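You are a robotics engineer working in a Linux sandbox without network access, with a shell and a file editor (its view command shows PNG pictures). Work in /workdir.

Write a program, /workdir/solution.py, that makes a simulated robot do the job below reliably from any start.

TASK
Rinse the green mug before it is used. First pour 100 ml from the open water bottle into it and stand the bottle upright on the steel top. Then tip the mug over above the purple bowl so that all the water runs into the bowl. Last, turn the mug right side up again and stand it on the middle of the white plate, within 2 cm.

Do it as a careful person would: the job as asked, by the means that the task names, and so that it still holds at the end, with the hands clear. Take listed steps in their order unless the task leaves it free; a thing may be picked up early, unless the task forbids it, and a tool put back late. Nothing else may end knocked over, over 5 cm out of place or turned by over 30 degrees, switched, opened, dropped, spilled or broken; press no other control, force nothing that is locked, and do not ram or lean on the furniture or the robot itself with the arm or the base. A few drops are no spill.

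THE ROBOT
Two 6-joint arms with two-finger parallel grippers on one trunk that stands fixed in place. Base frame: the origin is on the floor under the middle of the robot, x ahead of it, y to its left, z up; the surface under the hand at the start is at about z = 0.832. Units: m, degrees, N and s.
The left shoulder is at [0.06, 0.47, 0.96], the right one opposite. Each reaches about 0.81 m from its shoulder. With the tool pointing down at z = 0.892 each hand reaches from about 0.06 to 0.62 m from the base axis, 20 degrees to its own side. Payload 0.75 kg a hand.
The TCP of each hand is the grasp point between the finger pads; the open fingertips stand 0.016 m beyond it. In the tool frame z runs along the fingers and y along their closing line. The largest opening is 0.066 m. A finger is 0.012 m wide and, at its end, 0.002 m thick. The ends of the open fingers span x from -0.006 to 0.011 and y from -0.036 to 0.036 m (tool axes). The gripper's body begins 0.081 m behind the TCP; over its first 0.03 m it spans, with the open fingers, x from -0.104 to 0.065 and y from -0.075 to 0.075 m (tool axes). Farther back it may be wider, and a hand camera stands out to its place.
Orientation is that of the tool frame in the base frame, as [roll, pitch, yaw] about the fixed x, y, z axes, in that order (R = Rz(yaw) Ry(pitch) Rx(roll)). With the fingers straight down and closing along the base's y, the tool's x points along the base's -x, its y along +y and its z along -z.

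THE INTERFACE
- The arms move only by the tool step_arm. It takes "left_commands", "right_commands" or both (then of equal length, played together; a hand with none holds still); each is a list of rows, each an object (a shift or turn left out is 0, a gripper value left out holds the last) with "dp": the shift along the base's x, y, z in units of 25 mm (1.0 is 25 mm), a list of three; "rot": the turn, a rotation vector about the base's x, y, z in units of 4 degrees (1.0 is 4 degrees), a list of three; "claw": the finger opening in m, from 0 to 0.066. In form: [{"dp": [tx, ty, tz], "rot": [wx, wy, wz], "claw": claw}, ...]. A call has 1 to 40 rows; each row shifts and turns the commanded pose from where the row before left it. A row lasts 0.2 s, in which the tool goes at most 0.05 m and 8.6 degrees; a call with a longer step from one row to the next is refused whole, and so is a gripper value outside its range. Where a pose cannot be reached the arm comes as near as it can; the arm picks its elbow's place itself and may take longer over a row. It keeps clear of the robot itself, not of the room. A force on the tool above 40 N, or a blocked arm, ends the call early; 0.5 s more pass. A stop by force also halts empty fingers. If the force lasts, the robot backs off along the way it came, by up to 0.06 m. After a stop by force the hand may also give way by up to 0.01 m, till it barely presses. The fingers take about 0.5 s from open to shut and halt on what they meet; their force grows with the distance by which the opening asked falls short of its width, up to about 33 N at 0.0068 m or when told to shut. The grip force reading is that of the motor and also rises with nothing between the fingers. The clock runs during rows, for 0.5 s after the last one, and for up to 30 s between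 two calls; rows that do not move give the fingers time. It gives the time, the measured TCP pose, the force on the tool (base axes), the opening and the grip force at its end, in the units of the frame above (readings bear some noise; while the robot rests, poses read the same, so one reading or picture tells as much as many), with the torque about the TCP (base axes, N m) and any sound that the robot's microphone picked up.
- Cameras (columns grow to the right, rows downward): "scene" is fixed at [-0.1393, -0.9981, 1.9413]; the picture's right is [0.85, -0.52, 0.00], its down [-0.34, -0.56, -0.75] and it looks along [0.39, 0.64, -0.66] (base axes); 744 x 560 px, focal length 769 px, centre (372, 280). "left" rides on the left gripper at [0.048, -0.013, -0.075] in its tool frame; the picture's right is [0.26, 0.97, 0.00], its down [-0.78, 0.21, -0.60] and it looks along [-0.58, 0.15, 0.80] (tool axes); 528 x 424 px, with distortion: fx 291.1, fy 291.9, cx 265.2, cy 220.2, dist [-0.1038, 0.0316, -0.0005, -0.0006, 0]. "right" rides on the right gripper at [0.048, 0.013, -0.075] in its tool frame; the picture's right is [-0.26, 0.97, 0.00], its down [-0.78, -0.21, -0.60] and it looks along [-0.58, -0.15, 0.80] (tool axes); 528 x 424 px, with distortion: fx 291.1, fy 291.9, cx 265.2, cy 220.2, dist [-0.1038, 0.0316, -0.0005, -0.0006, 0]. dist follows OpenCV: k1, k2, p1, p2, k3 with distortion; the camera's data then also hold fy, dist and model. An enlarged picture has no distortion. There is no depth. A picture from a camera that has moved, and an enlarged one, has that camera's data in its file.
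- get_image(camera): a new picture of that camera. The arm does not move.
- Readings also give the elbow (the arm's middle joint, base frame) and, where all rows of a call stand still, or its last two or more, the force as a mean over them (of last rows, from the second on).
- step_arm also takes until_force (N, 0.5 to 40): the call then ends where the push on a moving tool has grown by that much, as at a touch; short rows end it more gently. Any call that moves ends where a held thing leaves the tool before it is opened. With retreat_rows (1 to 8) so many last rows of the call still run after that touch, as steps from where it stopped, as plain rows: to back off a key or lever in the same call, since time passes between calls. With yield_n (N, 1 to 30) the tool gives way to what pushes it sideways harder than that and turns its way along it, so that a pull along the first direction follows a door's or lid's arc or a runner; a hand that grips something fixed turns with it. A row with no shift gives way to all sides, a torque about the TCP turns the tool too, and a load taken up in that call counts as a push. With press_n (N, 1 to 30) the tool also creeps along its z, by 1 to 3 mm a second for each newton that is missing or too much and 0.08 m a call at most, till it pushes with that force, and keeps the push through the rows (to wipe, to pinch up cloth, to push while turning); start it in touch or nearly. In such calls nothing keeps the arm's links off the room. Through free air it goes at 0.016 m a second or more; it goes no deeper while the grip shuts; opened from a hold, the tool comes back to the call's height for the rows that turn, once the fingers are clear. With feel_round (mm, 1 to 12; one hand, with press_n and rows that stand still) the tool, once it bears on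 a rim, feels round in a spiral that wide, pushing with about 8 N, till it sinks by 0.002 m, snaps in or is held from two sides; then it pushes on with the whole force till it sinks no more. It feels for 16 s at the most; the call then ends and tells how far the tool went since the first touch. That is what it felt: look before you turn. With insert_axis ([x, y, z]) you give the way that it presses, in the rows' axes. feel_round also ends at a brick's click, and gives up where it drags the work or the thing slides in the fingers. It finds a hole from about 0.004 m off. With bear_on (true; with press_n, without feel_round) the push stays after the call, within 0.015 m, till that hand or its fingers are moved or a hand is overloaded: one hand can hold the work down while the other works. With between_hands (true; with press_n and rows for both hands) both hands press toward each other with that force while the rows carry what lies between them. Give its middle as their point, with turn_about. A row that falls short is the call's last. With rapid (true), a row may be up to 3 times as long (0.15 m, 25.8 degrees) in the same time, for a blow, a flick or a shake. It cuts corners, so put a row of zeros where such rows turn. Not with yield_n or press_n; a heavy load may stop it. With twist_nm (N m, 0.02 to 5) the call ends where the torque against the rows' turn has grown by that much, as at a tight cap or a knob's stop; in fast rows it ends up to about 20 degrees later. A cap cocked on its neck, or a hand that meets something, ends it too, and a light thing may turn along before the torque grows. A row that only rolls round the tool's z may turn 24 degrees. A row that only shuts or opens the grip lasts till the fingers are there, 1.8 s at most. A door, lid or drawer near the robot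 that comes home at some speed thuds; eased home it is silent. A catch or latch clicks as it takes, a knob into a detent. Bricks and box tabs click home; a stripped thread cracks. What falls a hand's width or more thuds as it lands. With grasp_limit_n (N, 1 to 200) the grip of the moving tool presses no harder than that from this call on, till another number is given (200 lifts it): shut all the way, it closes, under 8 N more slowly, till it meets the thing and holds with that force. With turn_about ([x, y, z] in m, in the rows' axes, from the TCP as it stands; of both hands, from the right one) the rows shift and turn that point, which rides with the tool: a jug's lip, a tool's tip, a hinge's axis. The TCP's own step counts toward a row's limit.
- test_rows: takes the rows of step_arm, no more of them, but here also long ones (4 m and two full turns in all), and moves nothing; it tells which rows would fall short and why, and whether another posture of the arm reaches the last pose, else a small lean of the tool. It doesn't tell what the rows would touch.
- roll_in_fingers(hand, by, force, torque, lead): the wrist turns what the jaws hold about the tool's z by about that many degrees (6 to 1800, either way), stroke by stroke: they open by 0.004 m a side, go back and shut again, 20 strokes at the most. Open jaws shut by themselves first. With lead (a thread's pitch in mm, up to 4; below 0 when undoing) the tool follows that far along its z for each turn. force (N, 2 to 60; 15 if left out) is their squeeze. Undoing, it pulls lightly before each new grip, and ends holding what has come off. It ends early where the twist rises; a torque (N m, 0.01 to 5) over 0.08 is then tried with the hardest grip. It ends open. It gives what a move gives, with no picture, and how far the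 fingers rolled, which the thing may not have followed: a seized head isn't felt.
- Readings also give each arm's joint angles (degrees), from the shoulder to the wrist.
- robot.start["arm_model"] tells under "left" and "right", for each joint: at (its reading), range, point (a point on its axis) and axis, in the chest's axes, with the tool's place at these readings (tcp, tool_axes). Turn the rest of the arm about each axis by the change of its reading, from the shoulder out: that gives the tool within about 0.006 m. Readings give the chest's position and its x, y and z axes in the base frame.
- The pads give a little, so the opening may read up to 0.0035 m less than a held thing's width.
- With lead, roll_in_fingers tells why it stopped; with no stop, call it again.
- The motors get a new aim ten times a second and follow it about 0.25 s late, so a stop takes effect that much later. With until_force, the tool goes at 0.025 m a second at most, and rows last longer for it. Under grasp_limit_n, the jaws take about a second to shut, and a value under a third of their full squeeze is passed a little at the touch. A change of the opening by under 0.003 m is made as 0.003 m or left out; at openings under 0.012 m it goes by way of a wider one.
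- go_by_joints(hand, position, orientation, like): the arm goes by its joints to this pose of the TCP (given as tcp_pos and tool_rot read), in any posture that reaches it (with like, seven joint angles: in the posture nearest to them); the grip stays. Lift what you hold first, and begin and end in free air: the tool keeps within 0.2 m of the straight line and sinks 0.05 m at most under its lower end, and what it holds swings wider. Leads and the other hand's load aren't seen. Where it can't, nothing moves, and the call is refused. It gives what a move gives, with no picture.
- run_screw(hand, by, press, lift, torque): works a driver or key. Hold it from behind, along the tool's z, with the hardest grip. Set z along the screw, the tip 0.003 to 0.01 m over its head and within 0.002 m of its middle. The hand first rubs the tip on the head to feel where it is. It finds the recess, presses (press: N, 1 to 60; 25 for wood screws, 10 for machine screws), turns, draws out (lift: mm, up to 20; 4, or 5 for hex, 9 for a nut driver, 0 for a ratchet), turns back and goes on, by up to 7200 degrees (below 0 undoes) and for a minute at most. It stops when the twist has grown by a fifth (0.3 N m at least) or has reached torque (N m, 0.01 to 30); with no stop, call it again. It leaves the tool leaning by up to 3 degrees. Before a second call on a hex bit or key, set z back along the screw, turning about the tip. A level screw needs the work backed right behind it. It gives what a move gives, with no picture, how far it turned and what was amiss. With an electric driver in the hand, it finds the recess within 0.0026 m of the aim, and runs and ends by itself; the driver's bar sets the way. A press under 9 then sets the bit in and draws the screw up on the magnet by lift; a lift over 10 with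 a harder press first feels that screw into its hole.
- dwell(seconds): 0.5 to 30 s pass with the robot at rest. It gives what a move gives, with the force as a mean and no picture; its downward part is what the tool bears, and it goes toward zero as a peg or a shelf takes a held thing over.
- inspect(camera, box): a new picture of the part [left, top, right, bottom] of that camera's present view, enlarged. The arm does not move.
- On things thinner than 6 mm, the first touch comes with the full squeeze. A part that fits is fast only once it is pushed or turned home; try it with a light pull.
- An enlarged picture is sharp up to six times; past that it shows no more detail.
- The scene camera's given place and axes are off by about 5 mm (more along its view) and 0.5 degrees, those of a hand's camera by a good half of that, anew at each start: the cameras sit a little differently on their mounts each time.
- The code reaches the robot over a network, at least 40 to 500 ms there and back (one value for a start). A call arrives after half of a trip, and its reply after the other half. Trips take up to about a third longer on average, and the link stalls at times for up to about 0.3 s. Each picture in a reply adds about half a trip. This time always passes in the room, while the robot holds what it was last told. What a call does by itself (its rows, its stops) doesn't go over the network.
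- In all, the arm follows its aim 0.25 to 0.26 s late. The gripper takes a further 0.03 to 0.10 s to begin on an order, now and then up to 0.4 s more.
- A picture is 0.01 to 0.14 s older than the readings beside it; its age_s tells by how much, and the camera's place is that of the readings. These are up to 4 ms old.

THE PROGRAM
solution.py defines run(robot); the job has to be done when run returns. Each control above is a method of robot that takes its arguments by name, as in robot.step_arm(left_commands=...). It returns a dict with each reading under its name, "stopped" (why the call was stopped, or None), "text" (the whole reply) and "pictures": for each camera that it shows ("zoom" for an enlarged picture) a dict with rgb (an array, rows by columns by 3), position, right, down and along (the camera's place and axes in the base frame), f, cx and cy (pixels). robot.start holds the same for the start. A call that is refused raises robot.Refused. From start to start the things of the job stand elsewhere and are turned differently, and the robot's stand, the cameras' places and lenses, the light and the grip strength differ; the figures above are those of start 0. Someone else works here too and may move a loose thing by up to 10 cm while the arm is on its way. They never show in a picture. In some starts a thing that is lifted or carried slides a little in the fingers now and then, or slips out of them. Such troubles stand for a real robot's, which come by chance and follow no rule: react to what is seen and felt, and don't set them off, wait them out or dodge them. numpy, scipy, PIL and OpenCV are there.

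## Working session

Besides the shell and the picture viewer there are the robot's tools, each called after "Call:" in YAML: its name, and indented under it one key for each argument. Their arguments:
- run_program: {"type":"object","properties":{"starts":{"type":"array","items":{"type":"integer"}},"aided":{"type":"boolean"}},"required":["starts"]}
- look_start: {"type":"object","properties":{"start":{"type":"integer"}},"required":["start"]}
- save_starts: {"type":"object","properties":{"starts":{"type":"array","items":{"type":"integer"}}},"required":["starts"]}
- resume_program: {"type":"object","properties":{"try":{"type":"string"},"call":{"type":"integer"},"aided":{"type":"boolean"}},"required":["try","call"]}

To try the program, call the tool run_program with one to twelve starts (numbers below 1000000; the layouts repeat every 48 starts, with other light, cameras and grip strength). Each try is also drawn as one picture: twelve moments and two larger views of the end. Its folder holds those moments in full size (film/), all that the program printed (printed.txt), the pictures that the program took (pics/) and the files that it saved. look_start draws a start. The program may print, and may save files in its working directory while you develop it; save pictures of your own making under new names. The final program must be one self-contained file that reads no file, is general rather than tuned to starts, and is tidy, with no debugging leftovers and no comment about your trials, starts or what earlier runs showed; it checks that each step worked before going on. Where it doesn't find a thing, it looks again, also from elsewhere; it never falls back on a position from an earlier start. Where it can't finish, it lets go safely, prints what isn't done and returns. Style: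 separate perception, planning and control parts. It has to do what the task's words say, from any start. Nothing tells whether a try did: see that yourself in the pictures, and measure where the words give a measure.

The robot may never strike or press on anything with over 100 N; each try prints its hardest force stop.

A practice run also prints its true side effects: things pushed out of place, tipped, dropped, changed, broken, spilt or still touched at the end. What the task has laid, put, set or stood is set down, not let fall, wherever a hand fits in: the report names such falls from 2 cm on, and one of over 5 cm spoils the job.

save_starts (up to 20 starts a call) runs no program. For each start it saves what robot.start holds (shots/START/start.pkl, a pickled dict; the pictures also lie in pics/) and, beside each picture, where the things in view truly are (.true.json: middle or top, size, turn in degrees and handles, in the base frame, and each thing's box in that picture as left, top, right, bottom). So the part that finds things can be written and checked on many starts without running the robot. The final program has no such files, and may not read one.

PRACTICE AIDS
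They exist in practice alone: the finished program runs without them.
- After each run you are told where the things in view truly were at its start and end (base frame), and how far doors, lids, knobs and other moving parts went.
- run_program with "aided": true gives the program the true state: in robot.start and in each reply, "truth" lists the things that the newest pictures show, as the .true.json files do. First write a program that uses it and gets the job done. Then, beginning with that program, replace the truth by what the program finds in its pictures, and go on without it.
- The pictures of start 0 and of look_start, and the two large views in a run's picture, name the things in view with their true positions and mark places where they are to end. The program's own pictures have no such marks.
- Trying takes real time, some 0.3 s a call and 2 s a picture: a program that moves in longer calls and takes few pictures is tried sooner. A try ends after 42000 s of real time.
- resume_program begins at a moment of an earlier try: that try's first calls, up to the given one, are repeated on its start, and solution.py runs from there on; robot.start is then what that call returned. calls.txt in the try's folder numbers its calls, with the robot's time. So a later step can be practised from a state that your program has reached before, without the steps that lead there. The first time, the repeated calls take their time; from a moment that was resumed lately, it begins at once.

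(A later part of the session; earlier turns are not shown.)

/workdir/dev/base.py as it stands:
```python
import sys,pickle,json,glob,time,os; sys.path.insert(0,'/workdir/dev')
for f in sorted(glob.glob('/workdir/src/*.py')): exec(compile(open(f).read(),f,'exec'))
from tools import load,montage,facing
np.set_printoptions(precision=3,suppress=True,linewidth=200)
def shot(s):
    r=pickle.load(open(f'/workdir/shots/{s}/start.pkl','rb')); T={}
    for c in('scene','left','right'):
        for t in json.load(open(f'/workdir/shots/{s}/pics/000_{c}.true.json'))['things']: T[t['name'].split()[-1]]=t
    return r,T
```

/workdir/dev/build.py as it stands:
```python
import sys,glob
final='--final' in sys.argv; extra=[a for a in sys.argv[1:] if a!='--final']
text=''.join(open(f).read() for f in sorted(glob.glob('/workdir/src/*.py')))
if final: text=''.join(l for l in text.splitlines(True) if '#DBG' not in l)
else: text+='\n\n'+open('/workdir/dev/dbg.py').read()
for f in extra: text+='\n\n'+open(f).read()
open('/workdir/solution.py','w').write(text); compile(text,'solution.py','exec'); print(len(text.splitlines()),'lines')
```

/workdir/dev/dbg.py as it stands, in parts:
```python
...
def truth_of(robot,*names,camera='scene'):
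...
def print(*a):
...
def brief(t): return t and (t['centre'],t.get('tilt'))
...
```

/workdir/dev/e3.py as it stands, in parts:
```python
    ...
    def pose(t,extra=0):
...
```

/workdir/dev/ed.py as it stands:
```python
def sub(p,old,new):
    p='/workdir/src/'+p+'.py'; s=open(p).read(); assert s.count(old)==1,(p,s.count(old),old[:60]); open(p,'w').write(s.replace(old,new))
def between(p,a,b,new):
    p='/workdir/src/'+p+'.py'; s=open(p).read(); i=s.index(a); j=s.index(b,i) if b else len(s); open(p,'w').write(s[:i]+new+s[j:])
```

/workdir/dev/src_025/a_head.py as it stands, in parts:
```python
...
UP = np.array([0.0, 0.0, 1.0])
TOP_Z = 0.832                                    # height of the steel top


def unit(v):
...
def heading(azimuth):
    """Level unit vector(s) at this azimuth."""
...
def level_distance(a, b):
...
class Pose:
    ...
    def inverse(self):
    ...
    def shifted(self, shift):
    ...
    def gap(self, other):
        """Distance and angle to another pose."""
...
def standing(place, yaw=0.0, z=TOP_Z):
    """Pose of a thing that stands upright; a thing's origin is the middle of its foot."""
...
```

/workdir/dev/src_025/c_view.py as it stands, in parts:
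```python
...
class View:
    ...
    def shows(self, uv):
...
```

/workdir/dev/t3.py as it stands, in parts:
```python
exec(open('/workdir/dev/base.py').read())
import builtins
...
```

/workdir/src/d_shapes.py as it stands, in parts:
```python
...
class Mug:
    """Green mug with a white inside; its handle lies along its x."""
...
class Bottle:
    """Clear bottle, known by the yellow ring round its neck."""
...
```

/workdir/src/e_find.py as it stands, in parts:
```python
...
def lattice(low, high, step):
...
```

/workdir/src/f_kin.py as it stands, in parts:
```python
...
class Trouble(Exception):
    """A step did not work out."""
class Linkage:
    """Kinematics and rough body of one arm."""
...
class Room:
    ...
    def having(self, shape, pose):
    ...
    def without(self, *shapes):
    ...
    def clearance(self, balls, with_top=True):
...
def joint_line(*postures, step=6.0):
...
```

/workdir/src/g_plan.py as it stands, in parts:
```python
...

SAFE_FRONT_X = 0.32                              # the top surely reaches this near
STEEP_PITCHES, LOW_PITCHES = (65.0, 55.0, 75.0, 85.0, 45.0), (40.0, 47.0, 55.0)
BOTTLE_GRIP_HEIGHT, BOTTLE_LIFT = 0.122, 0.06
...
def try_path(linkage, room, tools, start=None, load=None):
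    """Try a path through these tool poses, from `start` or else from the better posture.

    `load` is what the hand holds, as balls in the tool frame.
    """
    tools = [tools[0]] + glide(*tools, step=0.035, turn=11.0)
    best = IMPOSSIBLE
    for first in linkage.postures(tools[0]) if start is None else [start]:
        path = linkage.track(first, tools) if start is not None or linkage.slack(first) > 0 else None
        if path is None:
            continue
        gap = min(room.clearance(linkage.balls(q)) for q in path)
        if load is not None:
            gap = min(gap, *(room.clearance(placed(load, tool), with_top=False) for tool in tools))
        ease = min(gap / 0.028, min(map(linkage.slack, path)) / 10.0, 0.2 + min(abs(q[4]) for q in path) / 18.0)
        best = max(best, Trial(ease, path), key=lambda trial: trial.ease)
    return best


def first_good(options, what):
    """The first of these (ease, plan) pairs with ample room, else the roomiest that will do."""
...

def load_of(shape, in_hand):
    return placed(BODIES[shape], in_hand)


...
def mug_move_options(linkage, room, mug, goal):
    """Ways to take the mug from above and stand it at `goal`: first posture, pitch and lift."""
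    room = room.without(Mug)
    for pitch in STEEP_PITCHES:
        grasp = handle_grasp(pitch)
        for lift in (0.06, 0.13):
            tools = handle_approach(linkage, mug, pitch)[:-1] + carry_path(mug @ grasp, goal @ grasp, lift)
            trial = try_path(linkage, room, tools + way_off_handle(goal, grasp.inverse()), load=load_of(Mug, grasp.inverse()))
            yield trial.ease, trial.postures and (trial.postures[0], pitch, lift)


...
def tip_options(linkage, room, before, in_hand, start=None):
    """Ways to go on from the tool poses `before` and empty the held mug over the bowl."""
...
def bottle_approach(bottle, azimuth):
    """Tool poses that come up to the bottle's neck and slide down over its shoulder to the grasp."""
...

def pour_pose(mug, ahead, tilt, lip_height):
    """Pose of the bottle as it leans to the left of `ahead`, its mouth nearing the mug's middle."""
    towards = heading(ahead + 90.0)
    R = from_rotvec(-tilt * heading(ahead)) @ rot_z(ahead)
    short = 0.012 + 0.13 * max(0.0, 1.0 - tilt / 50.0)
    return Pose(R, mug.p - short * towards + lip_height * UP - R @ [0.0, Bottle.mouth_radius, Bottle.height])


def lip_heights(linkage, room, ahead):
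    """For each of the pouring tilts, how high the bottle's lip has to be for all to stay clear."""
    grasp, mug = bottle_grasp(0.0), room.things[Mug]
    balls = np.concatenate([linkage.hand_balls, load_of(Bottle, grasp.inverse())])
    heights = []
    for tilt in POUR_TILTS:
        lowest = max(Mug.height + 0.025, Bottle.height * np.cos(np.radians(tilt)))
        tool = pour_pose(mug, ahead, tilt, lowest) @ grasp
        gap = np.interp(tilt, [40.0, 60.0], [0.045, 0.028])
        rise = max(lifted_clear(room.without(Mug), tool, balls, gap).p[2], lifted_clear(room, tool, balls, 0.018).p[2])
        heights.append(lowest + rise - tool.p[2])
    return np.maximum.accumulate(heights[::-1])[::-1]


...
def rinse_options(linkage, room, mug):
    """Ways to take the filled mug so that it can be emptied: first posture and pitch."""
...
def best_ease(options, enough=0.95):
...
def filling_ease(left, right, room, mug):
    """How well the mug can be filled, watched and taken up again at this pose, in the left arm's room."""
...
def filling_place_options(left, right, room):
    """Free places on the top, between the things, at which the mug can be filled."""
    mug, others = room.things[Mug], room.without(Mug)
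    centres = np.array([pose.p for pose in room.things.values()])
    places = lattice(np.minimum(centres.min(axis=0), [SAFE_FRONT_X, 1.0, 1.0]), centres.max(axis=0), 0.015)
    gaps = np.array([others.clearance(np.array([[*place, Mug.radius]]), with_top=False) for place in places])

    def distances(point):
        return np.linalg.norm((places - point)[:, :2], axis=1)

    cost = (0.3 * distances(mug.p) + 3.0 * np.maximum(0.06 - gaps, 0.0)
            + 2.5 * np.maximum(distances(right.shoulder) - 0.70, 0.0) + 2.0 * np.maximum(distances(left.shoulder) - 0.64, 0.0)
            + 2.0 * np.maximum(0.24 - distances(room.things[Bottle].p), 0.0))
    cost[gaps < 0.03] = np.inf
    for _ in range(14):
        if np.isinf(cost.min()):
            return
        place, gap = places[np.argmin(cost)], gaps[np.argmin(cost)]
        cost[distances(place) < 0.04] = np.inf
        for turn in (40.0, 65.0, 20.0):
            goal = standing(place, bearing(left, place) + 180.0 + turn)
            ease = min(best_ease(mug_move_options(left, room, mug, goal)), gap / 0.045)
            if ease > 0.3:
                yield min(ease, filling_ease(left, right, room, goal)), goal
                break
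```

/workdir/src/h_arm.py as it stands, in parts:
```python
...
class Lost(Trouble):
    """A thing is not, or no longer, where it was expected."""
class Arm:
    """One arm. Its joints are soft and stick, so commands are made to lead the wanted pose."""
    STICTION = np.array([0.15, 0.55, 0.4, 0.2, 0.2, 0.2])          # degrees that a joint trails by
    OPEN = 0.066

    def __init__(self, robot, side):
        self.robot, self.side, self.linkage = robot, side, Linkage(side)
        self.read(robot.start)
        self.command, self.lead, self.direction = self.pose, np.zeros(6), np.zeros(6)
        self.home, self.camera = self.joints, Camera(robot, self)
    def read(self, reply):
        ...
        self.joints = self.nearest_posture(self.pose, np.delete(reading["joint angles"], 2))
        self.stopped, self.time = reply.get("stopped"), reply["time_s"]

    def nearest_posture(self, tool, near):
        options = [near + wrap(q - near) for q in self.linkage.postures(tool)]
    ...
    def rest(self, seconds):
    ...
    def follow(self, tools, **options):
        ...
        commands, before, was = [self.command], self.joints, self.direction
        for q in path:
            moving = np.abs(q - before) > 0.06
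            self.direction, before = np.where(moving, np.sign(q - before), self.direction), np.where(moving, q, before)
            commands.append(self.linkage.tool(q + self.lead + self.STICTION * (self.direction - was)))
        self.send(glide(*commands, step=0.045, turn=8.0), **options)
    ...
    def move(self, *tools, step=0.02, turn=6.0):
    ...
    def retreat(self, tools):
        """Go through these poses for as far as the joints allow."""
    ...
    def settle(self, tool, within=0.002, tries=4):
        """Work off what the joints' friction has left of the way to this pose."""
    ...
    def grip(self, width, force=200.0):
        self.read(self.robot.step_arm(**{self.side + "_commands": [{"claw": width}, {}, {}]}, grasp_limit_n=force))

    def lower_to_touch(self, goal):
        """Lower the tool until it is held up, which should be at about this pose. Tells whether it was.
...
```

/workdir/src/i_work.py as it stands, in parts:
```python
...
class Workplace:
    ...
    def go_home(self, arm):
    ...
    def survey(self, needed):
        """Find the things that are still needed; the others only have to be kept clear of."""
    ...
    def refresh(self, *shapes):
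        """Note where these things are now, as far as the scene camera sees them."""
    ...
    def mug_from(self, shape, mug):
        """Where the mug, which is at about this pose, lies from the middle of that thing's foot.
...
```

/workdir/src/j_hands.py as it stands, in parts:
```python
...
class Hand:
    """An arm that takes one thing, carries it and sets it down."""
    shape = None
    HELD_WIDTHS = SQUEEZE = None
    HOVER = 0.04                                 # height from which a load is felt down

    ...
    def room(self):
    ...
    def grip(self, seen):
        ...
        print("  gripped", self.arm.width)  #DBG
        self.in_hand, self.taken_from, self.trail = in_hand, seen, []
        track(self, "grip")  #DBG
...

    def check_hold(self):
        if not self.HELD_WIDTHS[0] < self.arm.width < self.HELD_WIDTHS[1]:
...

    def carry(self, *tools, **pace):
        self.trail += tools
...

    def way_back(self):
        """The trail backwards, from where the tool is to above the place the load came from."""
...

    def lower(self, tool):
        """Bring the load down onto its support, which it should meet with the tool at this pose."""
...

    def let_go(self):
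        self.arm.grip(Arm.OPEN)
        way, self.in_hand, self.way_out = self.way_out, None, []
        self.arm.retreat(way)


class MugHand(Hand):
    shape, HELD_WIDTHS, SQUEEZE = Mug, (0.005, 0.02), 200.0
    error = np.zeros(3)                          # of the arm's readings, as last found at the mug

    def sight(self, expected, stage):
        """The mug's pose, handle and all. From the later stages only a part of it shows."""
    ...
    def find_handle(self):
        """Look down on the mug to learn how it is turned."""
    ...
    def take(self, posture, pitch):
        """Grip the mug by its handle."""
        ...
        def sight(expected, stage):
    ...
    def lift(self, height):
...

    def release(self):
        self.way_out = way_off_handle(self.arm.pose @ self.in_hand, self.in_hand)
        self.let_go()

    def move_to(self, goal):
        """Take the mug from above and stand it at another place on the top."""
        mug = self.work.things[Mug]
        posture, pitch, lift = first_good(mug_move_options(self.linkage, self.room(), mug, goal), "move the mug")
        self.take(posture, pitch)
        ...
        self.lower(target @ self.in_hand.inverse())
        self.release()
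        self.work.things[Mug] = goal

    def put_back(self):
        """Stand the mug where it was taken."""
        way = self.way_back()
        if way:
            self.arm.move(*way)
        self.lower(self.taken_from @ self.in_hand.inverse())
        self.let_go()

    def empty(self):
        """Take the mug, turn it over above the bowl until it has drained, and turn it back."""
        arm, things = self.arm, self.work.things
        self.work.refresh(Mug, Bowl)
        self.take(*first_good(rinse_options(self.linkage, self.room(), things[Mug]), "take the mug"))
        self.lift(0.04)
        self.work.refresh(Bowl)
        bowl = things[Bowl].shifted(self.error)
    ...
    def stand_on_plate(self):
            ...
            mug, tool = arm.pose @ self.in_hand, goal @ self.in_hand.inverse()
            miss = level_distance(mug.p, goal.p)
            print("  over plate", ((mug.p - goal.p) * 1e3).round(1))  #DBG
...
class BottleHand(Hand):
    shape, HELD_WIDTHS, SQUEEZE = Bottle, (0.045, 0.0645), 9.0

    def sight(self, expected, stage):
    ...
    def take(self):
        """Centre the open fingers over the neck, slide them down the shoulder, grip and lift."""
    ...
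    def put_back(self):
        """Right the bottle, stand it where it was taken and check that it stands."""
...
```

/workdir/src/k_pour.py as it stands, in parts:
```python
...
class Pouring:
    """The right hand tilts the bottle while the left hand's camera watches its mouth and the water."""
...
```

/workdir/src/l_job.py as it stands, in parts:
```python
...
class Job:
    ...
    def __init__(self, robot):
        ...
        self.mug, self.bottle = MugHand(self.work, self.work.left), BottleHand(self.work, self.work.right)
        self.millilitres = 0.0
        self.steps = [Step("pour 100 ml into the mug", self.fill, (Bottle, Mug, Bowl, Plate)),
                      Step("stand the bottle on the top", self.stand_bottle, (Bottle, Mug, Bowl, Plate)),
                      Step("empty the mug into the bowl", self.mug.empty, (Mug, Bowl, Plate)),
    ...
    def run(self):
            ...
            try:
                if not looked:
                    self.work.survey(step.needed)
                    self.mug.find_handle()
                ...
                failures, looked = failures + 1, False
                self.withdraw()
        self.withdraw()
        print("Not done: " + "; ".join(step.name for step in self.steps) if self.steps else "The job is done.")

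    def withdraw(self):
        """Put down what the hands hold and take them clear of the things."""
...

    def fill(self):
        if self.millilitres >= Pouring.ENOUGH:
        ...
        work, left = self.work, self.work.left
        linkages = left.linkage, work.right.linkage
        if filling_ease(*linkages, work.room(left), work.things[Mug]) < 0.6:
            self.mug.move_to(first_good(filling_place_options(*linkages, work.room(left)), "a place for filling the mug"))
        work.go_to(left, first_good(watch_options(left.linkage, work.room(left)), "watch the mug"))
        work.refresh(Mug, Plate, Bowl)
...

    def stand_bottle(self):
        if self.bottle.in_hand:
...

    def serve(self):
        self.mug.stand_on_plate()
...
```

```bash
cd /workdir && ls runs | tail -30 | tr '\n' ' '; echo; grep -h settled runs/02[78]*/log.txt | python3 -c "
import sys,re,numpy as np
L={'left':[],'right':[]}
for l in sys.stdin:
    m=re.search(r'settled (\w+).*lead \[(.*)\]',l); L[m.group(1)].append([float(x) for x in m.group(2).split()])
for k,v in L.items():
    v=np.array(v); print(k,len(v)); print(np.percentile(v,[0,2,10,50,90,98,100],axis=0).round(1))
"; cat runs/030*8/log.txt | head -60; cat dev/p6.py
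```

```text
019_start5 020_start1 020_start2 020_start3 020_start5 021_start7 022_start7 023_start7 024_start7 025_start7 025_start8 026_start10 026_start6 026_start8 026_start9 027_start10 027_start6 027_start8 027_start9 028_start11 028_start12 028_start13 028_start14 028_start15 028_start9 029_start11 030_start11 030_start12 030_start13 030_start8 
left 59
[[-0.4 -3.5 -1.7 -1.2 -0.5 -0.5]
 [-0.3 -3.  -1.  -0.9 -0.5 -0.4]
 [-0.2 -2.5 -0.9 -0.5 -0.3 -0.2]
 [ 0.  -0.2 -0.1 -0.1  0.   0.1]
 [ 0.3  0.1  0.2  0.1  0.3  0.3]
 [ 0.4  0.3  0.5  0.2  0.5  0.6]
 [ 0.4  0.4  0.5  0.2  0.7  0.7]]
right 80
[[-0.6 -6.1 -1.6 -1.  -1.2 -1.4]
 [-0.5 -3.6 -1.3 -0.9 -0.8 -1.1]
 [-0.4 -1.9 -1.1 -0.7 -0.3 -0.8]
 [-0.  -1.   0.  -0.4  0.  -0.2]
 [ 0.3  0.1  0.3  0.1  0.7  0.4]
 [ 0.3  0.3  0.4  0.3  0.9  0.5]
 [ 0.7  0.3  0.6  0.7  1.   0.6]]
mount [-1.8212  3.3399  3.6785] 0.8783783783783784
mount [ 2.7173 -2.2755  1.7432] 0.8689521583350929
  sight scene bottle 0 0.61 0.94 fit [ 0.4295 -0.3354  0.8437] 0.1 0.96 5.2
  sight scene mug 0 0.89 1.0 fit [0.2976 0.1893 0.8563] 0.7 0.94 1.9
  sight scene plate 0 0.99 1.0 fit [ 0.3746 -0.0517  0.8494] 0.2 1.0 0.8
  sight scene bowl 0 0.95 1.0 fit [0.7291 0.2688 0.8595] 1.0 1.0 0.9
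    plan take the bottle 1.03
  aside [ 0.4132 -0.3711  0.8214] [ 0.4109 -0.3678  0.82  ] 0.95
  stage 0 off [-23.6581 -34.5518 -11.3328] 0.3
    settled right [ 0.4  2.2 -4. ] 0.6 0 lead [-0.2 -2.1  0.3 -0.5 -0.2  0. ]
  aside [ 0.4175 -0.3654  0.8253] [ 0.4156 -0.3635  0.8238] 0.88
  stage 1 off [4.2005 2.1686 7.8411] 0.6
    settled right [-1.  -0.1  0.6] 0.3 0 lead [-0.3 -1.9 -0.4 -0.8 -0.3  0.1]
  aside [ 0.4214 -0.3595  0.8271] [ 0.4194 -0.3569  0.8249] 0.78
  stage 2 off [4.7915 6.6811 0.4771] 0.3
    settled right [0.3 0.4 0.2] 0.2 1 lead [ 0.1 -0.3 -0.4 -0.1  0.1 -0.2]
  aside [ 0.4203 -0.3586  0.8261] [ 0.419  -0.3566  0.8245] 0.83
  stage 2 off [-0.7249 -0.1295 -0.6054] 0.2
    settled right [-1.6 -0.5  0.2] 0.3 0 lead [-0.  -0.1  0.  -0.3  0.   0.4]
  gripped 0.0594
    track bottle grip 23 err [ 2. 24.  9.] tilt 0 0 z 0.939 w 0.0594
def sweep(arm,az,z,rs,above,tag,pitch=0.):
    out=[]
    for r in rs:
        T=Pose(pointing(az,pitch,above),arm.linkage.shoulder*[1,1,0]+r*heading(az)+z*UP)
        T=Pose(rot_z(20*arm.linkage.sign*-1)@T.R,T.p)
        try:
            if r==rs[0] and tag!='bottle':
                q=max(arm.linkage.postures(T),key=arm.linkage.slack); arm.swing([q])
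            arm.move(T); q=arm.joints[1]; U=arm.pose.shifted(.07*UP); want=arm.linkage.track(arm.joints,[U])[0][1]-q
            arm.move(U,step=.01); out.append('%.2f:%.1f/%.1f F%.0f'%(r,arm.joints[1]-q,want,arm.force[2]))
        except Exception as e: out.append('%.2f:%s'%(r,str(e)[:30])); break
    print('@@',arm.side,tag,*out)
def run(robot):
    job=Job(robot); w=job.work
    w.survey((Bottle,Mug,Bowl,Plate)); w.things[Mug]=standing([.33,.16]); w.things[Bowl]=standing([.75,.45])
    job.bottle.take(); w.right.move(w.right.pose.shifted(.08*UP))
    sweep(w.right,45.,1.09,(.55,.6,.63,.66,.69,.72,.75),False,'bottle')
    sweep(w.left,0.,1.09,(.55,.65,.7,.73,.76),True,'empty')
```

```bash
cd /workdir && cat runs/029*/log.txt | head -70; ls runs/029*/ runs/029*/film; grep -n "settled right\|aim\|Trouble" runs/028_start11/log.txt | head -30
```

```text
@@ time_s: 107.1 | left_tcp_pos: [0.1564, 0.3032, 1.1035] | left_tool_rot: [-176.5, -70.8, -18.7] | left_ft_force: [-2.3, -11.2, 1.4] | left_ft_torque: [0.0, 0.23, -0.3] | left_width: 0.066 | left_grip_force: 0.0 | left_joint angles: [126.0, -40.2, 0.0, 141.4, -66.2, 105.6, -73.1] | left_elbow: [0.147, 0.5899, 1.228] | right_tcp_pos: [0.3582, 0.1849, 1.0039] | right_tool_rot: [-90.8, 44.4, -38.3] | right_ft_force: [3.9, 14.8, -6.4] | right_ft_torque: [0.33, -0.02, -0.28] | right_width: 0.0585 | right_grip_force: 7.4 | right_joint angles: [70.5, 45.0, 0.0, 69.5, -140.7, 29.7, 99.1] | right_elbow: [0.145, -0.23, 1.1301] | right joints allow a turn about the tool's z of: [70.0, -270.0] | chest position: [-0.0001, 0.0, 0.9599] | chest axes: [[1.0, 0.0, -0.0001], [0.0, 1.0, 0.0], [0.0001, 0.0, 1.0]]
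@@ 0.6 [0.3578, 0.1848, 0.9977] [-0.9, 1.1, -14.2] [45.0, 0.0, 69.5, -138.6, 28.2] None
@@ 0.6 [0.3579, 0.186, 0.9961] [1.9, 6.5, -17.8] [45.0, 0.0, 68.9, -136.4, 26.8] None
@@ 0.6 [0.3591, 0.1884, 1.0] [4.7, 14.5, -22.1] [44.9, 0.0, 67.5, -133.0, 25.1] None
@@ time_s: 111.1 | left_tcp_pos: [0.1564, 0.3033, 1.1035] | left_tool_rot: [-176.5, -70.8, -18.7] | left_ft_force: [-3.2, -11.8, 1.9] | left_ft_torque: [0.05, 0.21, -0.33] | left_width: 0.066 | left_grip_force: 0.0 | left_joint angles: [126.0, -40.2, 0.0, 141.4, -66.2, 105.6, -73.1] | left_elbow: [0.147, 0.5899, 1.228
@@ 0.6 [0.3601, 0.1901, 1.0023] [7.4, 21.3, -27.5] [44.9, 0.0, 66.4, -129.6, 23.7] None
@@ 0.6 [0.3616, 0.1931, 1.0109] [9.8, 25.7, -27.9] [44.9, 0.0, 64.4, -124.7, 22.3] None
@@ -0.6 [0.3604, 0.1934, 1.0004] [2.4, 3.8, 3.1] [45.7, 0.0, 65.1, -128.1, 23.1] None
@@ -0.6 [0.3603, 0.1927, 0.9857] [2.0, 4.3, 2.6] [46.8, 0.0, 66.0, -131.6, 24.4] None
@@ -0.6 [0.3604, 0.1927, 0.9703] [2.3, 4.3, 3.0] [48.2, 0.0, 66.5, -134.3, 25.6] None
@@ -0.6 [0.3606, 0.1929, 0.9555] [1.8, 3.7, 2.5] [49.7, 0.0, 66.5, -136.5, 26.7] None
@@ 0.3 [0.361, 0.1924, 0.9542] [2.8, 7.6, -3.8] [49.7, 0.0, 66.6, -136.0, 26.6] None
@@ 0.3 [0.3607, 0.1922, 0.9512] [1.9, 4.3, -5.5] [49.7, 0.0, 66.6, -134.8, 26.0] None
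@@ 0.3 [0.3606, 0.1918, 0.9478] [1.4, 5.5, -9.7] [49.7, 0.0, 66.6, -133.3, 25.3] None
@@ 0.3 [0.3603, 0.1913, 0.9447] [-0.2, 0.2, -12.9] [49.7, 0.0, 66.6, -131.8, 24.6] None
@@ 0.3 [0.36, 0.191, 0.9421] [-0.4, 3.0, -16.2] [49.7, 0.0, 66.6, -130.4, 24.0] None
runs/029_start11/:
calls.txt
film
film.png
log.txt
printed.txt
solution.py

runs/029_start11/film:
00_0s.png
01_11s.png
02_24s.png
03_37s.png
04_49s.png
05_60s.png
06_66s.png
07_77s.png
08_90s.png
09_103s.png
10_116s.png
11_126s.png
49:    settled right [-1.4  1.1 -3.4] 0.9 0 lead [-0.3 -1.7  0.1 -0.5 -0.2 -0.3]
52:    settled right [-0.6 -0.4 -0.1] 0.5 0 lead [-0.4 -1.4 -1.  -0.5 -0.1  0.1]
55:    settled right [0.3 0.6 0.4] 0.2 1 lead [ 0.1  0.   0.1 -0.4  0.3 -0.2]
58:    settled right [-0.1  0.8 -0.3] 0.2 0 lead [ 0.1  0.   0.3 -0.1  0.   0.4]
66:    settled right [ 0.3 -0.7  0.1] 0.7 0 lead [ 0.2 -0.8 -1.4 -0.4  0.6 -0.8]
68:  aim 45.0 [-54.4833  19.2603  -6.258 ]
69:    settled right [  0.1   0.1 -15.8] 1.5 3 lead [-0.1 -6.1 -1.  -0.7  0.3 -0.3]
71:  aim 45.0 [0.8109 3.6687 4.7081]
```

```bash
cd /workdir && grep -h @@ runs/030*/log.txt; sed -n 60,75p runs/028_start11/log.txt; tail -12 runs/029_start11/solution.py | cut -c1-220; tail -5 runs/028_start11/calls.txt | cut -c1-200
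```

```text
@@ right bottle 0.55:-4.2/-5.4 F-14 0.60:-2.8/-4.4 F-14 0.63:-2.0/-3.9 F-14 0.66:-1.5/-3.2 F-13 0.69:-0.2/-2.4 F-13 0.72:0.1/-0.8 F-9 0.75:4.1/3.4 F-1
@@ left empty 0.55:-4.6/-5.5 F-8 0.65:-1.9/-3.6 F-8 0.70:-0.2/-2.1 F-8 0.73:0.8/-0.2 F-4 0.76:'NoneType' object is not subsc
@@ right bottle 0.55:-4.3/-5.4 F-14 0.60:-2.6/-4.4 F-13 0.63:-2.1/-3.9 F-13 0.66:-0.8/-3.2 F-12 0.69:-0.3/-2.3 F-12 0.72:0.2/-1.0 F-8 0.75:3.2/3.1 F-2
@@ left empty 0.55:-4.4/-5.6 F-10 0.65:-2.2/-3.5 F-8 0.70:0.1/-2.0 F-6 0.73:1.0/-0.3 F-5 0.76:'NoneType' object is not subsc
@@ right bottle 0.55:-4.1/-5.5 F-13 0.60:-3.1/-4.4 F-12 0.63:-2.4/-3.9 F-12 0.66:-1.5/-3.2 F-12 0.69:-1.1/-2.4 F-12 0.72:0.1/-1.0 F-6 0.75:3.9/3.2 F-3
@@ left empty 0.55:-5.0/-5.6 F-8 0.65:-2.5/-3.6 F-8 0.70:-0.1/-2.1 F-7 0.73:0.6/-0.2 F-2 0.76:'NoneType' object is not subsc
    track bottle grip 86 err [-4. 19.  7.] tilt 0 0 z 0.939 w 0.0595
    track bottle carry 90 err [-3. 18.  6.] tilt 3 1 z 0.99 w 0.0583
  sight left mug 0 0.89 1.0 fit [0.2415 0.2452 0.8445] 7.8 1.0 0.4
    plan pour 1.05
    track bottle carry 98 err [-18.  13.   2.] tilt 3 1 z 1.02 w 0.0583
    track bottle carry 103 err [-19.  14.   3.] tilt 45 44 z 0.998 w 0.0585
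    settled right [ 0.3 -0.7  0.1] 0.7 0 lead [ 0.2 -0.8 -1.4 -0.4  0.6 -0.8]
  sight left bottle 0 0.63 1.0 fit [0.3415 0.1612 0.9165] 40.3 0.87 1.8
  aim 45.0 [-54.4833  19.2603  -6.258 ]
    settled right [  0.1   0.1 -15.8] 1.5 3 lead [-0.1 -6.1 -1.  -0.7  0.3 -0.3]
  sight left bottle 0 0.62 0.98 fit [0.3979 0.1455 0.9076] 41.7 0.89 2.5
  aim 45.0 [0.8109 3.6687 4.7081]
    t=truth_of(hand.arm.robot,camera=hand.arm.side).get(hand.shape.name)
    if t is None: return print('    track',tag,'unseen')
    P=hand.arm.pose@hand.in_hand; c=P([0.019,0,0.0475] if hand.shape is Mug else [0,0,0.1065])
    print('    track',hand.shape.name,tag,round(hand.arm.time),'err',((np.array(t['centre'])-c)*1e3).round(0),'tilt',t.get('tilt',0),round(P.tilt),'z',t['centre'][2],'w',hand.arm.width)


def run(robot):
    print('@@',robot.start['text'][:900].replace('\n',' | '))
    for k,dz in enumerate([.6]*5+[-.6]*4+[.3]*5):
        r=robot.step_arm(right_commands=[{'dp':[0,0,dz/2]}]*2)
        print('@@',dz,r['right_tcp_pos'],r['right_ft_force'],r['right_joint angles'][1:6],r['stopped'] and r['stopped'][:60])
        if k==2: print('@@',r['text'][:300].replace('\n',' | '))
84 109.7 s step_arm
85 111.0 s step_arm
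86 111.4 s get_image
87 112.1 s inspect
88 113.7 s step_arm
```

```bash
cd /workdir && grep -n -B12 -A6 "Trouble" runs/028_start12/log.txt | cut -c1-220 | head -60; grep -n "plan " runs/028_start1[2-5]/log.txt | awk '{ if ($NF<0.9) print }' | cut -c1-150
```

```text
runs/028_start12/log.txt:51:    plan take the bottle 0.42
runs/028_start12/log.txt:137:    plan take 0.6
runs/028_start12/log.txt:171:    plan dump 0.32
runs/028_start13/log.txt:108:    plan dump 0.3
runs/028_start13/log.txt:109:    plan dump 0.3
runs/028_start13/log.txt:110:    plan dump 0.33
runs/028_start14/log.txt:92:    plan take 0.68
runs/028_start14/log.txt:116:    plan dump 0.3
runs/028_start14/log.txt:117:    plan dump 0.3
runs/028_start14/log.txt:118:    plan dump 0.3
runs/028_start14/log.txt:119:    plan dump 0.3
runs/028_start14/log.txt:120:    plan dump 0.3
runs/028_start14/log.txt:121:    plan dump 0.3
runs/028_start14/log.txt:122:    plan dump 0.3
runs/028_start14/log.txt:123:    plan dump 0.58
runs/028_start15/log.txt:114:    plan dump 0.3
runs/028_start15/log.txt:115:    plan dump 0.3
runs/028_start15/log.txt:116:    plan dump 0.3
runs/028_start15/log.txt:117:    plan dump 0.3
runs/028_start15/log.txt:118:    plan dump 0.3
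runs/028_start15/log.txt:119:    plan dump 0.3
runs/028_start15/log.txt:120:    plan dump 0.3
runs/028_start15/log.txt:121:    plan dump 0.3
runs/028_start15/log.txt:122:    plan dump 0.48
```

```bash
cd /workdir && cat runs/030_start8/printed.txt | tail -8 | cut -c1-300; tail -4 runs/030_start8/calls.txt; cat > dev/p7.py <<'EOF'
def run(robot):
    def show(tag,r): print('@@',tag,r['time_s'],r['right_tcp_pos'],r['right_width'],r['right_grip_force'],r['right_ft_force'],r['stopped'],[l for l in r['text'].splitlines() if 'sound' in l or 'heard' in l],brief(truth_of(robot).get('bottle')))
    show('start',robot.start)
    for k in range(10):
        r=robot.step_arm(right_commands=[{'dp':[0,0,.32]}]); show(k,r)
    show('rest',robot.dwell(seconds=1.5))
EOF
python3 dev/build.py dev/p7.py
```

```text
    self.arm.move(*tools, **pace)
    ~~~~~~~~~~~~~^^^^^^^^^^^^^^^^
  File "solution.py", line 1138, in move
    self.follow(glide(self.pose, *tools, step=step, turn=turn))
    ~~~~~~~~~~~^^^^^^^^^^^^^^^^^^^^^^^^^^^^^^^^^^^^^^^^^^^^^^^^
  File "solution.py", line 1135, in follow
    raise Blocked(f"the {self.side} arm was stopped: {self.stopped}")
<run_path>.Blocked: the right arm was stopped: stopped in row 8 (right hand): the held thing left the tool; the commanded pose is now the measured one
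21 21.3 s step_arm
22 22.8 s step_arm
23 23.1 s get_image
24 26.1 s step_arm
1877 lines
```

Call:
resume_program:
  try: "030_start8"
  call: 22
  aided: true

```text
start 8: the program ran to its end; ended at 41 s after 23 calls; force stops 0; side effects: water is still touched; picture: runs/031_start8/film.png
truly, at the start (base frame, m): sparkling water bottle middle [0.421, -0.334, 0.938], turned 98.0 degrees; mug middle [0.287, 0.18, 0.879], turned -90.0 degrees; steel draining top top [0.54, -0.01, 0.832], turned -90.0 degrees; purple mixing bowl middle [0.724, 0.272, 0.879], turned -99.0 degrees; dinner plate middle [0.364, -0.049, 0.844], turned 7.0 degrees; lid middle [0.48, -0.25, 0.838], turned -90.0 degrees
truly, at the end (base frame, m): sparkling water bottle middle [0.427, -0.342, 0.939], turned 101.0 degrees; mug middle [0.287, 0.18, 0.879], turned -90.0 degrees; steel draining top top [0.54, -0.01, 0.832], turned -90.0 degrees; purple mixing bowl middle [0.724, 0.272, 0.879], turned -99.0 degrees; dinner plate middle [0.364, -0.049, 0.844], turned 7.0 degrees
@@ start 22.8 [0.4172, -0.3575, 0.9462] 0.0594 7.6 [-0.9, 0.6, 4.4] None [] ([0.421, -0.333, 0.939], 0)
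@@ 0 24.2 [0.418, -0.3565, 0.9465] 0.0589 6.1 [1.9, 3.8, -6.9] None [] ([0.422, -0.332, 0.939], 1)
@@ 1 25.5 [0.4175, -0.3571, 0.9481] 0.0589 5.6 [6.8, 6.6, -13.8] None [] ([0.422, -0.333, 0.94], 4)
@@ 2 26.8 [0.4179, -0.3571, 0.9565] 0.0589 6.0 [5.1, 6.4, -12.8] None [] ([0.422, -0.333, 0.949], 4)
@@ 3 28.1 [0.418, -0.3571, 0.9644] 0.0589 5.9 [6.2, 8.0, -13.8] None [] ([0.422, -0.333, 0.957], 4)
@@ 4 29.5 [0.4176, -0.3577, 0.9756] 0.0574 1.2 [4.2, 4.2, -2.5] None [] ([0.429, -0.341, 0.939], 2)
@@ 5 31.0 [0.4174, -0.3582, 0.9825] 0.0514 9.3 [0.3, 4.4, -9.9] None [] ([0.428, -0.342, 0.939], 1)
@@ 6 33.0 [0.4179, -0.3576, 0.9907] 0.0475 8.0 [-1.7, -3.4, 1.3] stopped in row 1 (right hand): the held thing left the tool; the commanded pose is now the measured one [] ([0.428, -0.341, 0.939], 2)
@@ 7 34.3 [0.4178, -0.3578, 0.991] 0.0475 7.9 [0.0, -0.3, -10.0] None [] ([0.428, -0.341, 0.939], 1)
@@ 8 36.4 [0.4175, -0.3582, 0.9994] 0.0414 9.6 [0.4, -1.1, 0.2] stopped in row 1 (right hand): the held thing left the tool; the commanded pose is now the measured one [] ([0.427, -0.341, 0.939], 1)
@@ 9 37.7 [0.4175, -0.3583, 0.9996] 0.0414 9.8 [2.0, 1.4, -4.5] None [] ([0.427, -0.342, 0.939], 1)
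@@ rest 40.3 [0.4175, -0.3583, 0.9996] 0.0413 9.0 [2.5, 1.6, -4.3] None [] ([0.427, -0.342, 0.939], 1)
```

```bash
cd /workdir && cat > dev/p7.py <<'EOF'
def run(robot):
    def show(tag,r): print('@@',tag,r['time_s'],r['right_width'],r['right_grip_force'],r['stopped'],[l for l in r['text'].splitlines() if 'sound' in l or 'heard' in l])
    for f in (12,15,18,22,26,200):
        show(f,robot.step_arm(right_commands=[{'claw':0.0},{},{},{}],grasp_limit_n=f))
    show('open',robot.step_arm(right_commands=[{'claw':0.066},{},{}]))
EOF
python3 dev/build.py dev/p7.py; grep -l "crush\|dent\|spoil" runs/*/printed.txt | head
```

```text
1876 lines
```

Call:
resume_program:
  try: "030_start8"
  call: 22
  aided: true

```text
start 8: the program ran to its end; ended at 34 s after 7 calls; force stops 0; side effects: water broken; picture: runs/032_start8/film.png
truly, at the start (base frame, m): sparkling water bottle middle [0.421, -0.334, 0.938], turned 98.0 degrees; mug middle [0.287, 0.18, 0.879], turned -90.0 degrees; steel draining top top [0.54, -0.01, 0.832], turned -90.0 degrees; purple mixing bowl middle [0.724, 0.272, 0.879], turned -99.0 degrees; dinner plate middle [0.364, -0.049, 0.844], turned 7.0 degrees; lid middle [0.48, -0.25, 0.838], turned -90.0 degrees
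truly, at the end (base frame, m): sparkling water bottle middle [0.421, -0.333, 0.938], turned 97.0 degrees; mug middle [0.287, 0.18, 0.879], turned -90.0 degrees; steel draining top top [0.54, -0.01, 0.832], turned -90.0 degrees; purple mixing bowl middle [0.724, 0.272, 0.879], turned -99.0 degrees; dinner plate middle [0.364, -0.049, 0.844], turned 7.0 degrees; lid middle [0.48, -0.25, 0.838], turned -90.0 degrees
@@ 12 24.4 0.0582 10.1 None []
@@ 15 25.9 0.0569 13.3 None []
@@ 18 27.4 0.0555 14.7 None []
@@ 22 29.0 0.0529 17.6 None ['heard: crack']
@@ 26 31.0 0.0484 20.5 None []
@@ 200 32.6 0.0432 29.6 None []
@@ open 34.1 0.066 0.0 None []
```

```bash
cd /workdir && cp -r src dev/src_032 && cat > dev/e5.py <<'EOF'
import sys; sys.path.insert(0,'/workdir/dev')
from ed import *
# arm
sub('h_arm','''    OPEN = 0.066
''','''    MOST_LEAD = np.array([2.0, 3.2, 2.5, 3.0, 3.0, 3.0])
    OPEN = 0.066
''')
sub('h_arm','''        self.robot, self.side, self.linkage = robot, side, Linkage(side)
''','''        self.robot, self.side, self.linkage = robot, side, Linkage(side)
        self.lost_load = False
''')
sub('h_arm','''        self.stopped, self.time = reply.get("stopped"), reply["time_s"]
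''','''        self.stopped, self.time = reply.get("stopped"), reply["time_s"]
        self.lost_load |= "left the tool" in (self.stopped or "")
''')
sub('h_arm','''        for q in path:
            moving''','''        lead = np.clip(self.lead, -self.MOST_LEAD, self.MOST_LEAD)
        for q in joint_line(self.joints, *path, step=10.0):
            moving''')
sub('h_arm','q + self.lead + self.STICTION','q + lead + self.STICTION')
sub('h_arm','''grasp_limit_n=force))
''','''grasp_limit_n=force))
        self.lost_load = False
''')
# plan
sub('g_plan','0.2 + min(abs(q[4]) for q in path) / 18.0','min(abs(q[4]) for q in path) / 15.0')
sub('g_plan','SAFE_FRONT_X = 0.32                              # the top surely reaches this near\n','')
sub('a_head','''TOP_Z = 0.832                                    # height of the steel top
''','''TOP_Z = 0.832                                    # height of the steel top
TOP_FRONT_X = 0.245                              # from here on it is surely flat
''')
sub('g_plan','''    places = lattice(np.minimum(centres.min(axis=0), [SAFE_FRONT_X, 1.0, 1.0]), centres.max(axis=0), 0.015)
''','''    places = lattice([TOP_FRONT_X + Mug.radius, centres[:, 1].min(), TOP_Z], [*centres[:, :2].max(axis=0), TOP_Z], 0.015)
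''')
sub('g_plan','''        lowest = max(Mug.height + 0.025, Bottle.height * np.cos(np.radians(tilt)))
''','''        lowest = Mug.height + 0.028 + (Bottle.height - BOTTLE_GRIP_HEIGHT) * max(np.cos(np.radians(tilt)), -0.05)
''')
sub('g_plan','''how high the bottle's lip has to be for all to stay clear."""''','''how high the bottle's lip has to be for all to stay clear.

    The hand keeps its height while the water runs: an outstretched arm rises only by jerks."""''')
sub('g_plan','''first posture, pitch and lift."""
''','''first posture, pitch and lift.

    Very steep fingers do not keep it from swinging, so they barely lift it."""
''')
sub('g_plan','for lift in (0.06, 0.13):','for lift in (0.06, 0.13) if pitch <= 70.0 else (0.01,):')
sub('g_plan','(65.0, 55.0, 75.0, 85.0, 45.0)','(65.0, 55.0, 45.0, 70.0, 78.0, 85.0)')
sub('g_plan','''def load_of(shape''','''def vacant_shift(room, place, radius):
    """The least level shift that takes a round thing at this place clear of the others."""
    shifts = lattice([-0.1, -0.1, 0.0], [0.1, 0.1, 0.0], 0.01)
    return min((shift for shift in shifts if room.clearance(np.array([[*(place + shift), radius]]), with_top=False) > 0.012
                and shift[0] > min(-0.001, TOP_FRONT_X + radius - place[0])), key=np.linalg.norm, default=np.zeros(3))


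def load_of(shape''')
EOF
python3 dev/e5.py && (python3 dev/t3.py 'range(0,48,2)' > /tmp/a.txt & python3 dev/t3.py 'range(1,48,2)' > /tmp/b.txt; wait; cat /tmp/a.txt /tmp/b.txt | sort -n)
```

```text
0 [0.284 0.113] 0.62 0.092 (85.0, 0.01) -54 40.0 place 0.88/14 move 0.88/10 7s
1 [0.299 0.185] 0.7 0.08 (65.0, 0.06) -18 40.0 1s
2 [0.284 0.271] 0.77 0.054 (65.0, 0.06) -28 47.0 1s
3 [0.284 0.257] 0.76 0.053 (65.0, 0.06) -21 47.0 1s
4 [0.284 0.204] 0.71 0.06 (65.0, 0.06) 67 40.0 0s
5 [0.284 0.215] 0.72 0.053 (65.0, 0.06) -6 40.0 1s
6 [0.374 0.155] 0.7 0.081 (65.0, 0.06) -50 40.0 1s
7 [0.344 0.168] 0.7 0.062 (65.0, 0.06) -41 40.0 1s
8 [0.284 0.191] 0.7 0.081 (65.0, 0.06) -39 40.0 1s
9 [0.329 0.127] 0.65 0.071 (78.0, 0.01) -48 40.0 1s
10 [0.284 0.185] 0.69 0.068 (65.0, 0.06) -41 40.0 place 0.84/14 bot 0.84/3 3s
11 [0.284 0.275] 0.78 0.057 (65.0, 0.06) -13 55.0 1s
12 [0.569 0.015] 0.7 0.059 (45.0, 0.06) 79 40.0 bot 0.48/6 rinse 0.60/12 1s
13 [0.284 0.229] 0.73 0.052 (65.0, 0.06) -6 40.0 1s
14 [0.284 0.182] 0.69 0.08 (65.0, 0.06) -20 40.0 1s
15 [0.284 0.217] 0.72 0.058 (65.0, 0.06) -29 40.0 1s
16 [0.284 0.198] 0.7 0.061 (65.0, 0.06) -34 40.0 place 0.81/14 bot 0.81/3 3s
17 [0.284 0.191] 0.7 0.097 (65.0, 0.06) -28 40.0 1s
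18 [0.284 0.242] 0.75 0.059 (65.0, 0.06) -39 40.0 place 0.90/14 bot 0.90/3 3s
19 [0.284 0.191] 0.7 0.082 (65.0, 0.06) -32 40.0 1s
20 [0.284 0.271] 0.77 0.065 (65.0, 0.06) 73 47.0 1s
21 [0.284 0.189] 0.7 0.109 (65.0, 0.06) -13 40.0 1s
22 [0.284 0.285] 0.79 0.055 (65.0, 0.06) 72 55.0 1s
23 [0.284 0.215] 0.72 0.053 (65.0, 0.06) -20 40.0 1s
24 [0.284 0.189] 0.7 0.099 (65.0, 0.06) -24 40.0 1s
25 [0.284 0.209] 0.71 0.051 (65.0, 0.06) -21 40.0 1s
26 [0.284 0.219] 0.72 0.058 (65.0, 0.06) -27 40.0 1s
27 [0.284 0.195] 0.7 0.057 (65.0, 0.06) -25 40.0 1s
28 [0.539 0.046] 0.7 0.048 (65.0, 0.06) -28 47.0 bot 0.54/6 1s
29 [0.314 0.181] 0.7 0.065 (65.0, 0.06) 52 40.0 0s
30 [0.284 0.282] 0.78 0.064 (65.0, 0.06) 77 55.0 1s
31 [0.284 0.265] 0.77 0.06 (65.0, 0.06) -18 47.0 1s
32 [0.284 0.25 ] 0.75 0.071 (65.0, 0.06) 82 40.0 0s
33 [0.329 0.173] 0.7 0.063 (65.0, 0.06) -40 40.0 1s
34 [0.284 0.2  ] 0.71 0.06 (65.0, 0.06) -11 40.0 1s
35 [0.329 0.169] 0.69 0.062 (65.0, 0.06) 50 40.0 0s
36 [0.284 0.195] 0.7 0.102 (65.0, 0.06) -31 40.0 0s
37 [0.329 0.176] 0.7 0.074 (65.0, 0.06) -47 40.0 1s
38 [0.284 0.268] 0.77 0.052 (65.0, 0.06) -18 47.0 1s
39 [0.299 0.184] 0.7 0.066 (65.0, 0.06) 53 40.0 0s
40 [0.284 0.189] 0.7 0.057 (65.0, 0.06) -38 40.0 1s
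41 [0.284 0.243] 0.75 0.059 (65.0, 0.06) -31 40.0 1s
42 [0.284 0.2  ] 0.71 0.065 (65.0, 0.06) -22 40.0 1s
43 [0.299 0.185] 0.7 0.064 (65.0, 0.06) -10 40.0 1s
44 [0.284 0.23 ] 0.73 0.054 (65.0, 0.06) 78 40.0 0s
45 [0.284 0.2  ] 0.71 0.066 (65.0, 0.06) 60 40.0 0s
46 [0.284 0.248] 0.75 0.05 (65.0, 0.06) -16 40.0 1s
47 [0.374 0.144] 0.69 0.063 (70.0, 0.06) 55 40.0 0s
```

```bash
cd /workdir && cat > dev/e6.py <<'EOF'
import sys; sys.path.insert(0,'/workdir/dev')
from ed import *
sub('g_plan','else (0.01,):','else (0.025,):')
between('j_hands','    def check_hold(self):','    def carry(','''    def holds(self):
        return self.in_hand and not self.arm.lost_load and self.HELD_WIDTHS[0] < self.arm.width < self.HELD_WIDTHS[1]

    def check_hold(self):
        if not self.holds():
            raise Lost(f"the {self.shape.name} is not in the fingers")

''')
between('j_hands','    def way_back(self):','    def lower(','''    def put_back(self):
        """Retrace the trail and stand the load where it was taken, or beside what has been moved there."""
        work, shape = self.work, self.shape
        remoteness = [np.dot(self.arm.pose.gap(tool), [1.0, 0.002]) for tool in self.trail]
        way = self.trail[int(np.argmin(remoteness))::-1]
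        work.refresh(Plate, Bowl)
        shift = vacant_shift(self.room().without(shape), work.things[shape].p, shape.radius)
        self.arm.move(*way[:-1], way[-1].shifted(shift))
        self.arm.settle(way[-1].shifted(shift), within=0.004)
        self.lower(self.taken_from.shifted(shift) @ self.in_hand.inverse())
        work.things[shape] = work.things[shape].shifted(shift)
        self.let_go()

''')
between('j_hands','    def let_go(self):','class MugHand','''    def let_go(self):
        """Open the fingers and take them out into free air."""
        way = self.way_off(self.arm.pose @ self.in_hand, self.in_hand) if self.in_hand else self.way_out
        self.arm.grip(Arm.OPEN)
        self.in_hand, self.way_out = None, []
        self.arm.retreat(way)


''')
sub('j_hands','''    shape = None
    HELD_WIDTHS = SQUEEZE = None
''','''    shape = way_off = HELD_WIDTHS = SQUEEZE = None
''')
sub('j_hands','''Mug, (0.005, 0.02), 200.0
''','''Mug, (0.005, 0.02), 200.0
    way_off = staticmethod(way_off_handle)
''')
sub('j_hands','''Bottle, (0.045, 0.0645), 9.0
''','''Bottle, (0.05, 0.0645), 11.0
    way_off = staticmethod(way_off_bottle)
''')
between('j_hands','    def release(self):','    def move_to(','')
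between('j_hands','''    def put_back(self):
        """Stand the mug where''','    def empty(','')
s=open('/workdir/src/j_hands.py').read().replace('self.release()','self.let_go()'); open('/workdir/src/j_hands.py','w').write(s)
between('j_hands','''    def put_back(self):
        """Right the bottle''',None,'''    def stand(self):
        """Stand the bottle on the top, if it is still held, and see that it is upright."""
        if self.in_hand:
            taken_at = self.work.things[Bottle].p
            self.put_back()
            expected = self.taken_from.shifted(self.work.things[Bottle].p - taken_at)
            if self.sight(standing(expected.p, z=expected.p[2]), 0) is None:
                raise Lost("the bottle does not show upright")
        self.work.go_home(self.arm)
''')
sub('g_plan','''def pour_pose(''','''def way_off_bottle(bottle, in_hand):
    """Tool poses that draw the open fingers off the bottle and to where its neck shows."""
    tool = bottle @ in_hand.inverse()
    return [tool.shifted(-0.03 * tool.axis + 0.01 * UP), bottle_approach(bottle, bottle.yaw)[0]]


def pour_pose(''')
sub('j_hands','''    def move_to(self, goal):
        """Take the mug from above and stand it at another place on the top."""
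        mug = self.work.things[Mug]
''','''    def relocate(self):
        """Take the mug from above and stand it where it can be filled and taken up again."""
        mug = self.work.things[Mug]
        goal = first_good(filling_place_options(self.linkage, self.work.right.linkage, self.room()), "place the mug for filling")
''')
sub('j_hands','''        self.work.refresh(Mug, Bowl)
''','''        self.work.refresh(Mug, Bowl)
        if best_ease(rinse_options(self.linkage, self.room(), things[Mug]), 0.3) < 0.3:
            self.relocate()
''')
sub('l_job','self.stand_bottle,','self.bottle.stand,')
between('l_job','    def stand_bottle(','    def serve(','')
sub('l_job','''        linkages = left.linkage, work.right.linkage
        if filling_ease(*linkages, work.room(left), work.things[Mug]) < 0.6:
            self.mug.move_to(first_good(filling_place_options(*linkages, work.room(left)), "a place for filling the mug"))
''','''        if filling_ease(left.linkage, work.right.linkage, work.room(left), work.things[Mug]) < 0.6:
            self.mug.relocate()
''')
between('l_job','    def withdraw(','    def fill(','''    def attempt(self, name, action):
        """Tells whether the action went through."""
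        try:
            action()
        except self.troubles as trouble:
            print(f"Trouble while trying to {name}: {trouble}")
            if not isinstance(trouble, Trouble): print(__import__("traceback").format_exc())  #DBG
            return False
        return True

    def look_around(self, needed):
        self.work.survey(needed)
        self.mug.find_handle()

    def withdraw(self):
        """Put down what the hands hold and take them clear of the things."""
        for hand in (self.bottle, self.mug):
            for _ in range(3):
                if hand.holds():
                    self.attempt(f"put the {hand.shape.name} down", hand.put_back)
            self.attempt("let go", hand.let_go)
            self.attempt("withdraw", partial(self.work.go_home, hand.arm))

''')
between('l_job','''            try:
                if not looked:''','''        self.withdraw()
        print("Not done''','''            looked = looked or self.attempt("look around", partial(self.look_around, step.needed))
            if looked and self.attempt(step.name, step.action):
                self.steps.pop(0)
                failures = 0
            else:
                failures, looked = failures + 1, False
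                self.withdraw()
''')
sub('l_job','''        self.millilitres = 0.0
''','''        self.troubles = (Trouble, robot.Refused, ValueError, ArithmeticError, cv2.error)
        self.millilitres = 0.0
''')
between('l_job','        miss = level_distance(','def run(robot)','''        axis = self.work.mug_from(Plate, mug)
        miss = max(np.hypot(*point[:2]) for point in (axis, axis + 2 * Mug.middle * heading(mug.yaw)))
        print("@@ off", round(miss * 1e3, 1))  #DBG
        if miss > 0.018:
            raise Trouble(f"the mug stands {miss * 1000:.0f} mm off the plate's middle")


''')
sub('j_hands','self.in_hand, self.taken_from, self.trail = in_hand, seen, []','self.in_hand, self.taken_from, self.trail = in_hand, seen, []')
EOF
python3 dev/e6.py && python3 dev/build.py && python3 dev/lint.py | tail -5; sed -n 18,36p src/l_job.py
cat > dev/p5.py <<'EOF'
def dump_place(w,h,lo,hi):
    room=h.room().without(h.shape); P=lattice([*lo,TOP_Z],[*hi,TOP_Z],.02)
    return room,sorted(P,key=lambda p:-room.clearance(np.array([[*p,0.]]),with_top=False))[:90:3]
def run(robot):
    job=Job(robot); w=job.work; h=job.mug
    T={0:40.,1:170.,2:100.}[int(__import__('os').getcwd().split('start')[-1])%3]
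    Pouring.TARGET,Pouring.ENOUGH,Pouring.FIRST_POUR=T,T-25,T-5
    job.look_around((Bottle,Mug,Bowl,Plate)); job.steps=job.steps[:2]; job.run()
    h.take(*first_good(rinse_options(h.linkage,h.room(),w.things[Mug]),'take')); h.lift(0.14)
    room,P=dump_place(w,h,[.36,-.1],[.72,.40])
    for p in P:
        e,plan=max(tip_options(h.linkage,room.having(Bowl,standing(p)),[h.arm.pose],h.in_hand,h.arm.joints),key=lambda x:x[0])
        if e<.6: continue
        _,way,tipping=plan
        print('@@ dump at',p,room.clearance(np.array([[*p,0.]]),with_top=False)); h.carry(*way); h.carry(*tipping[1:5],turn=5.0); h.carry(*tipping[5:],turn=2.5); h.arm.rest(4.0); break
EOF
python3 dev/build.py dev/p5.py
```

```text
1897 lines
undefined set()
once ['__call__', '__matmul__']
        self.steps = [Step("pour 100 ml into the mug", self.fill, (Bottle, Mug, Bowl, Plate)),
                      Step("stand the bottle on the top", self.bottle.stand, (Bottle, Mug, Bowl, Plate)),
                      Step("empty the mug into the bowl", self.mug.empty, (Mug, Bowl, Plate)),
                      Step("stand the mug on the plate", self.serve, (Mug, Plate))]

    def run(self):
        """Do the steps in their order; after trouble, put things down, look anew and try again."""
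        failures, looked = 0, False
        while self.steps and failures < self.ATTEMPTS:
            step = self.steps[0]
            looked = looked or self.attempt("look around", partial(self.look_around, step.needed))
            if looked and self.attempt(step.name, step.action):
                self.steps.pop(0)
                failures = 0
            else:
                failures, looked = failures + 1, False
                self.withdraw()
        self.withdraw()
        print("Not done: " + "; ".join(step.name for step in self.steps) if self.steps else "The job is done.")
1914 lines
```

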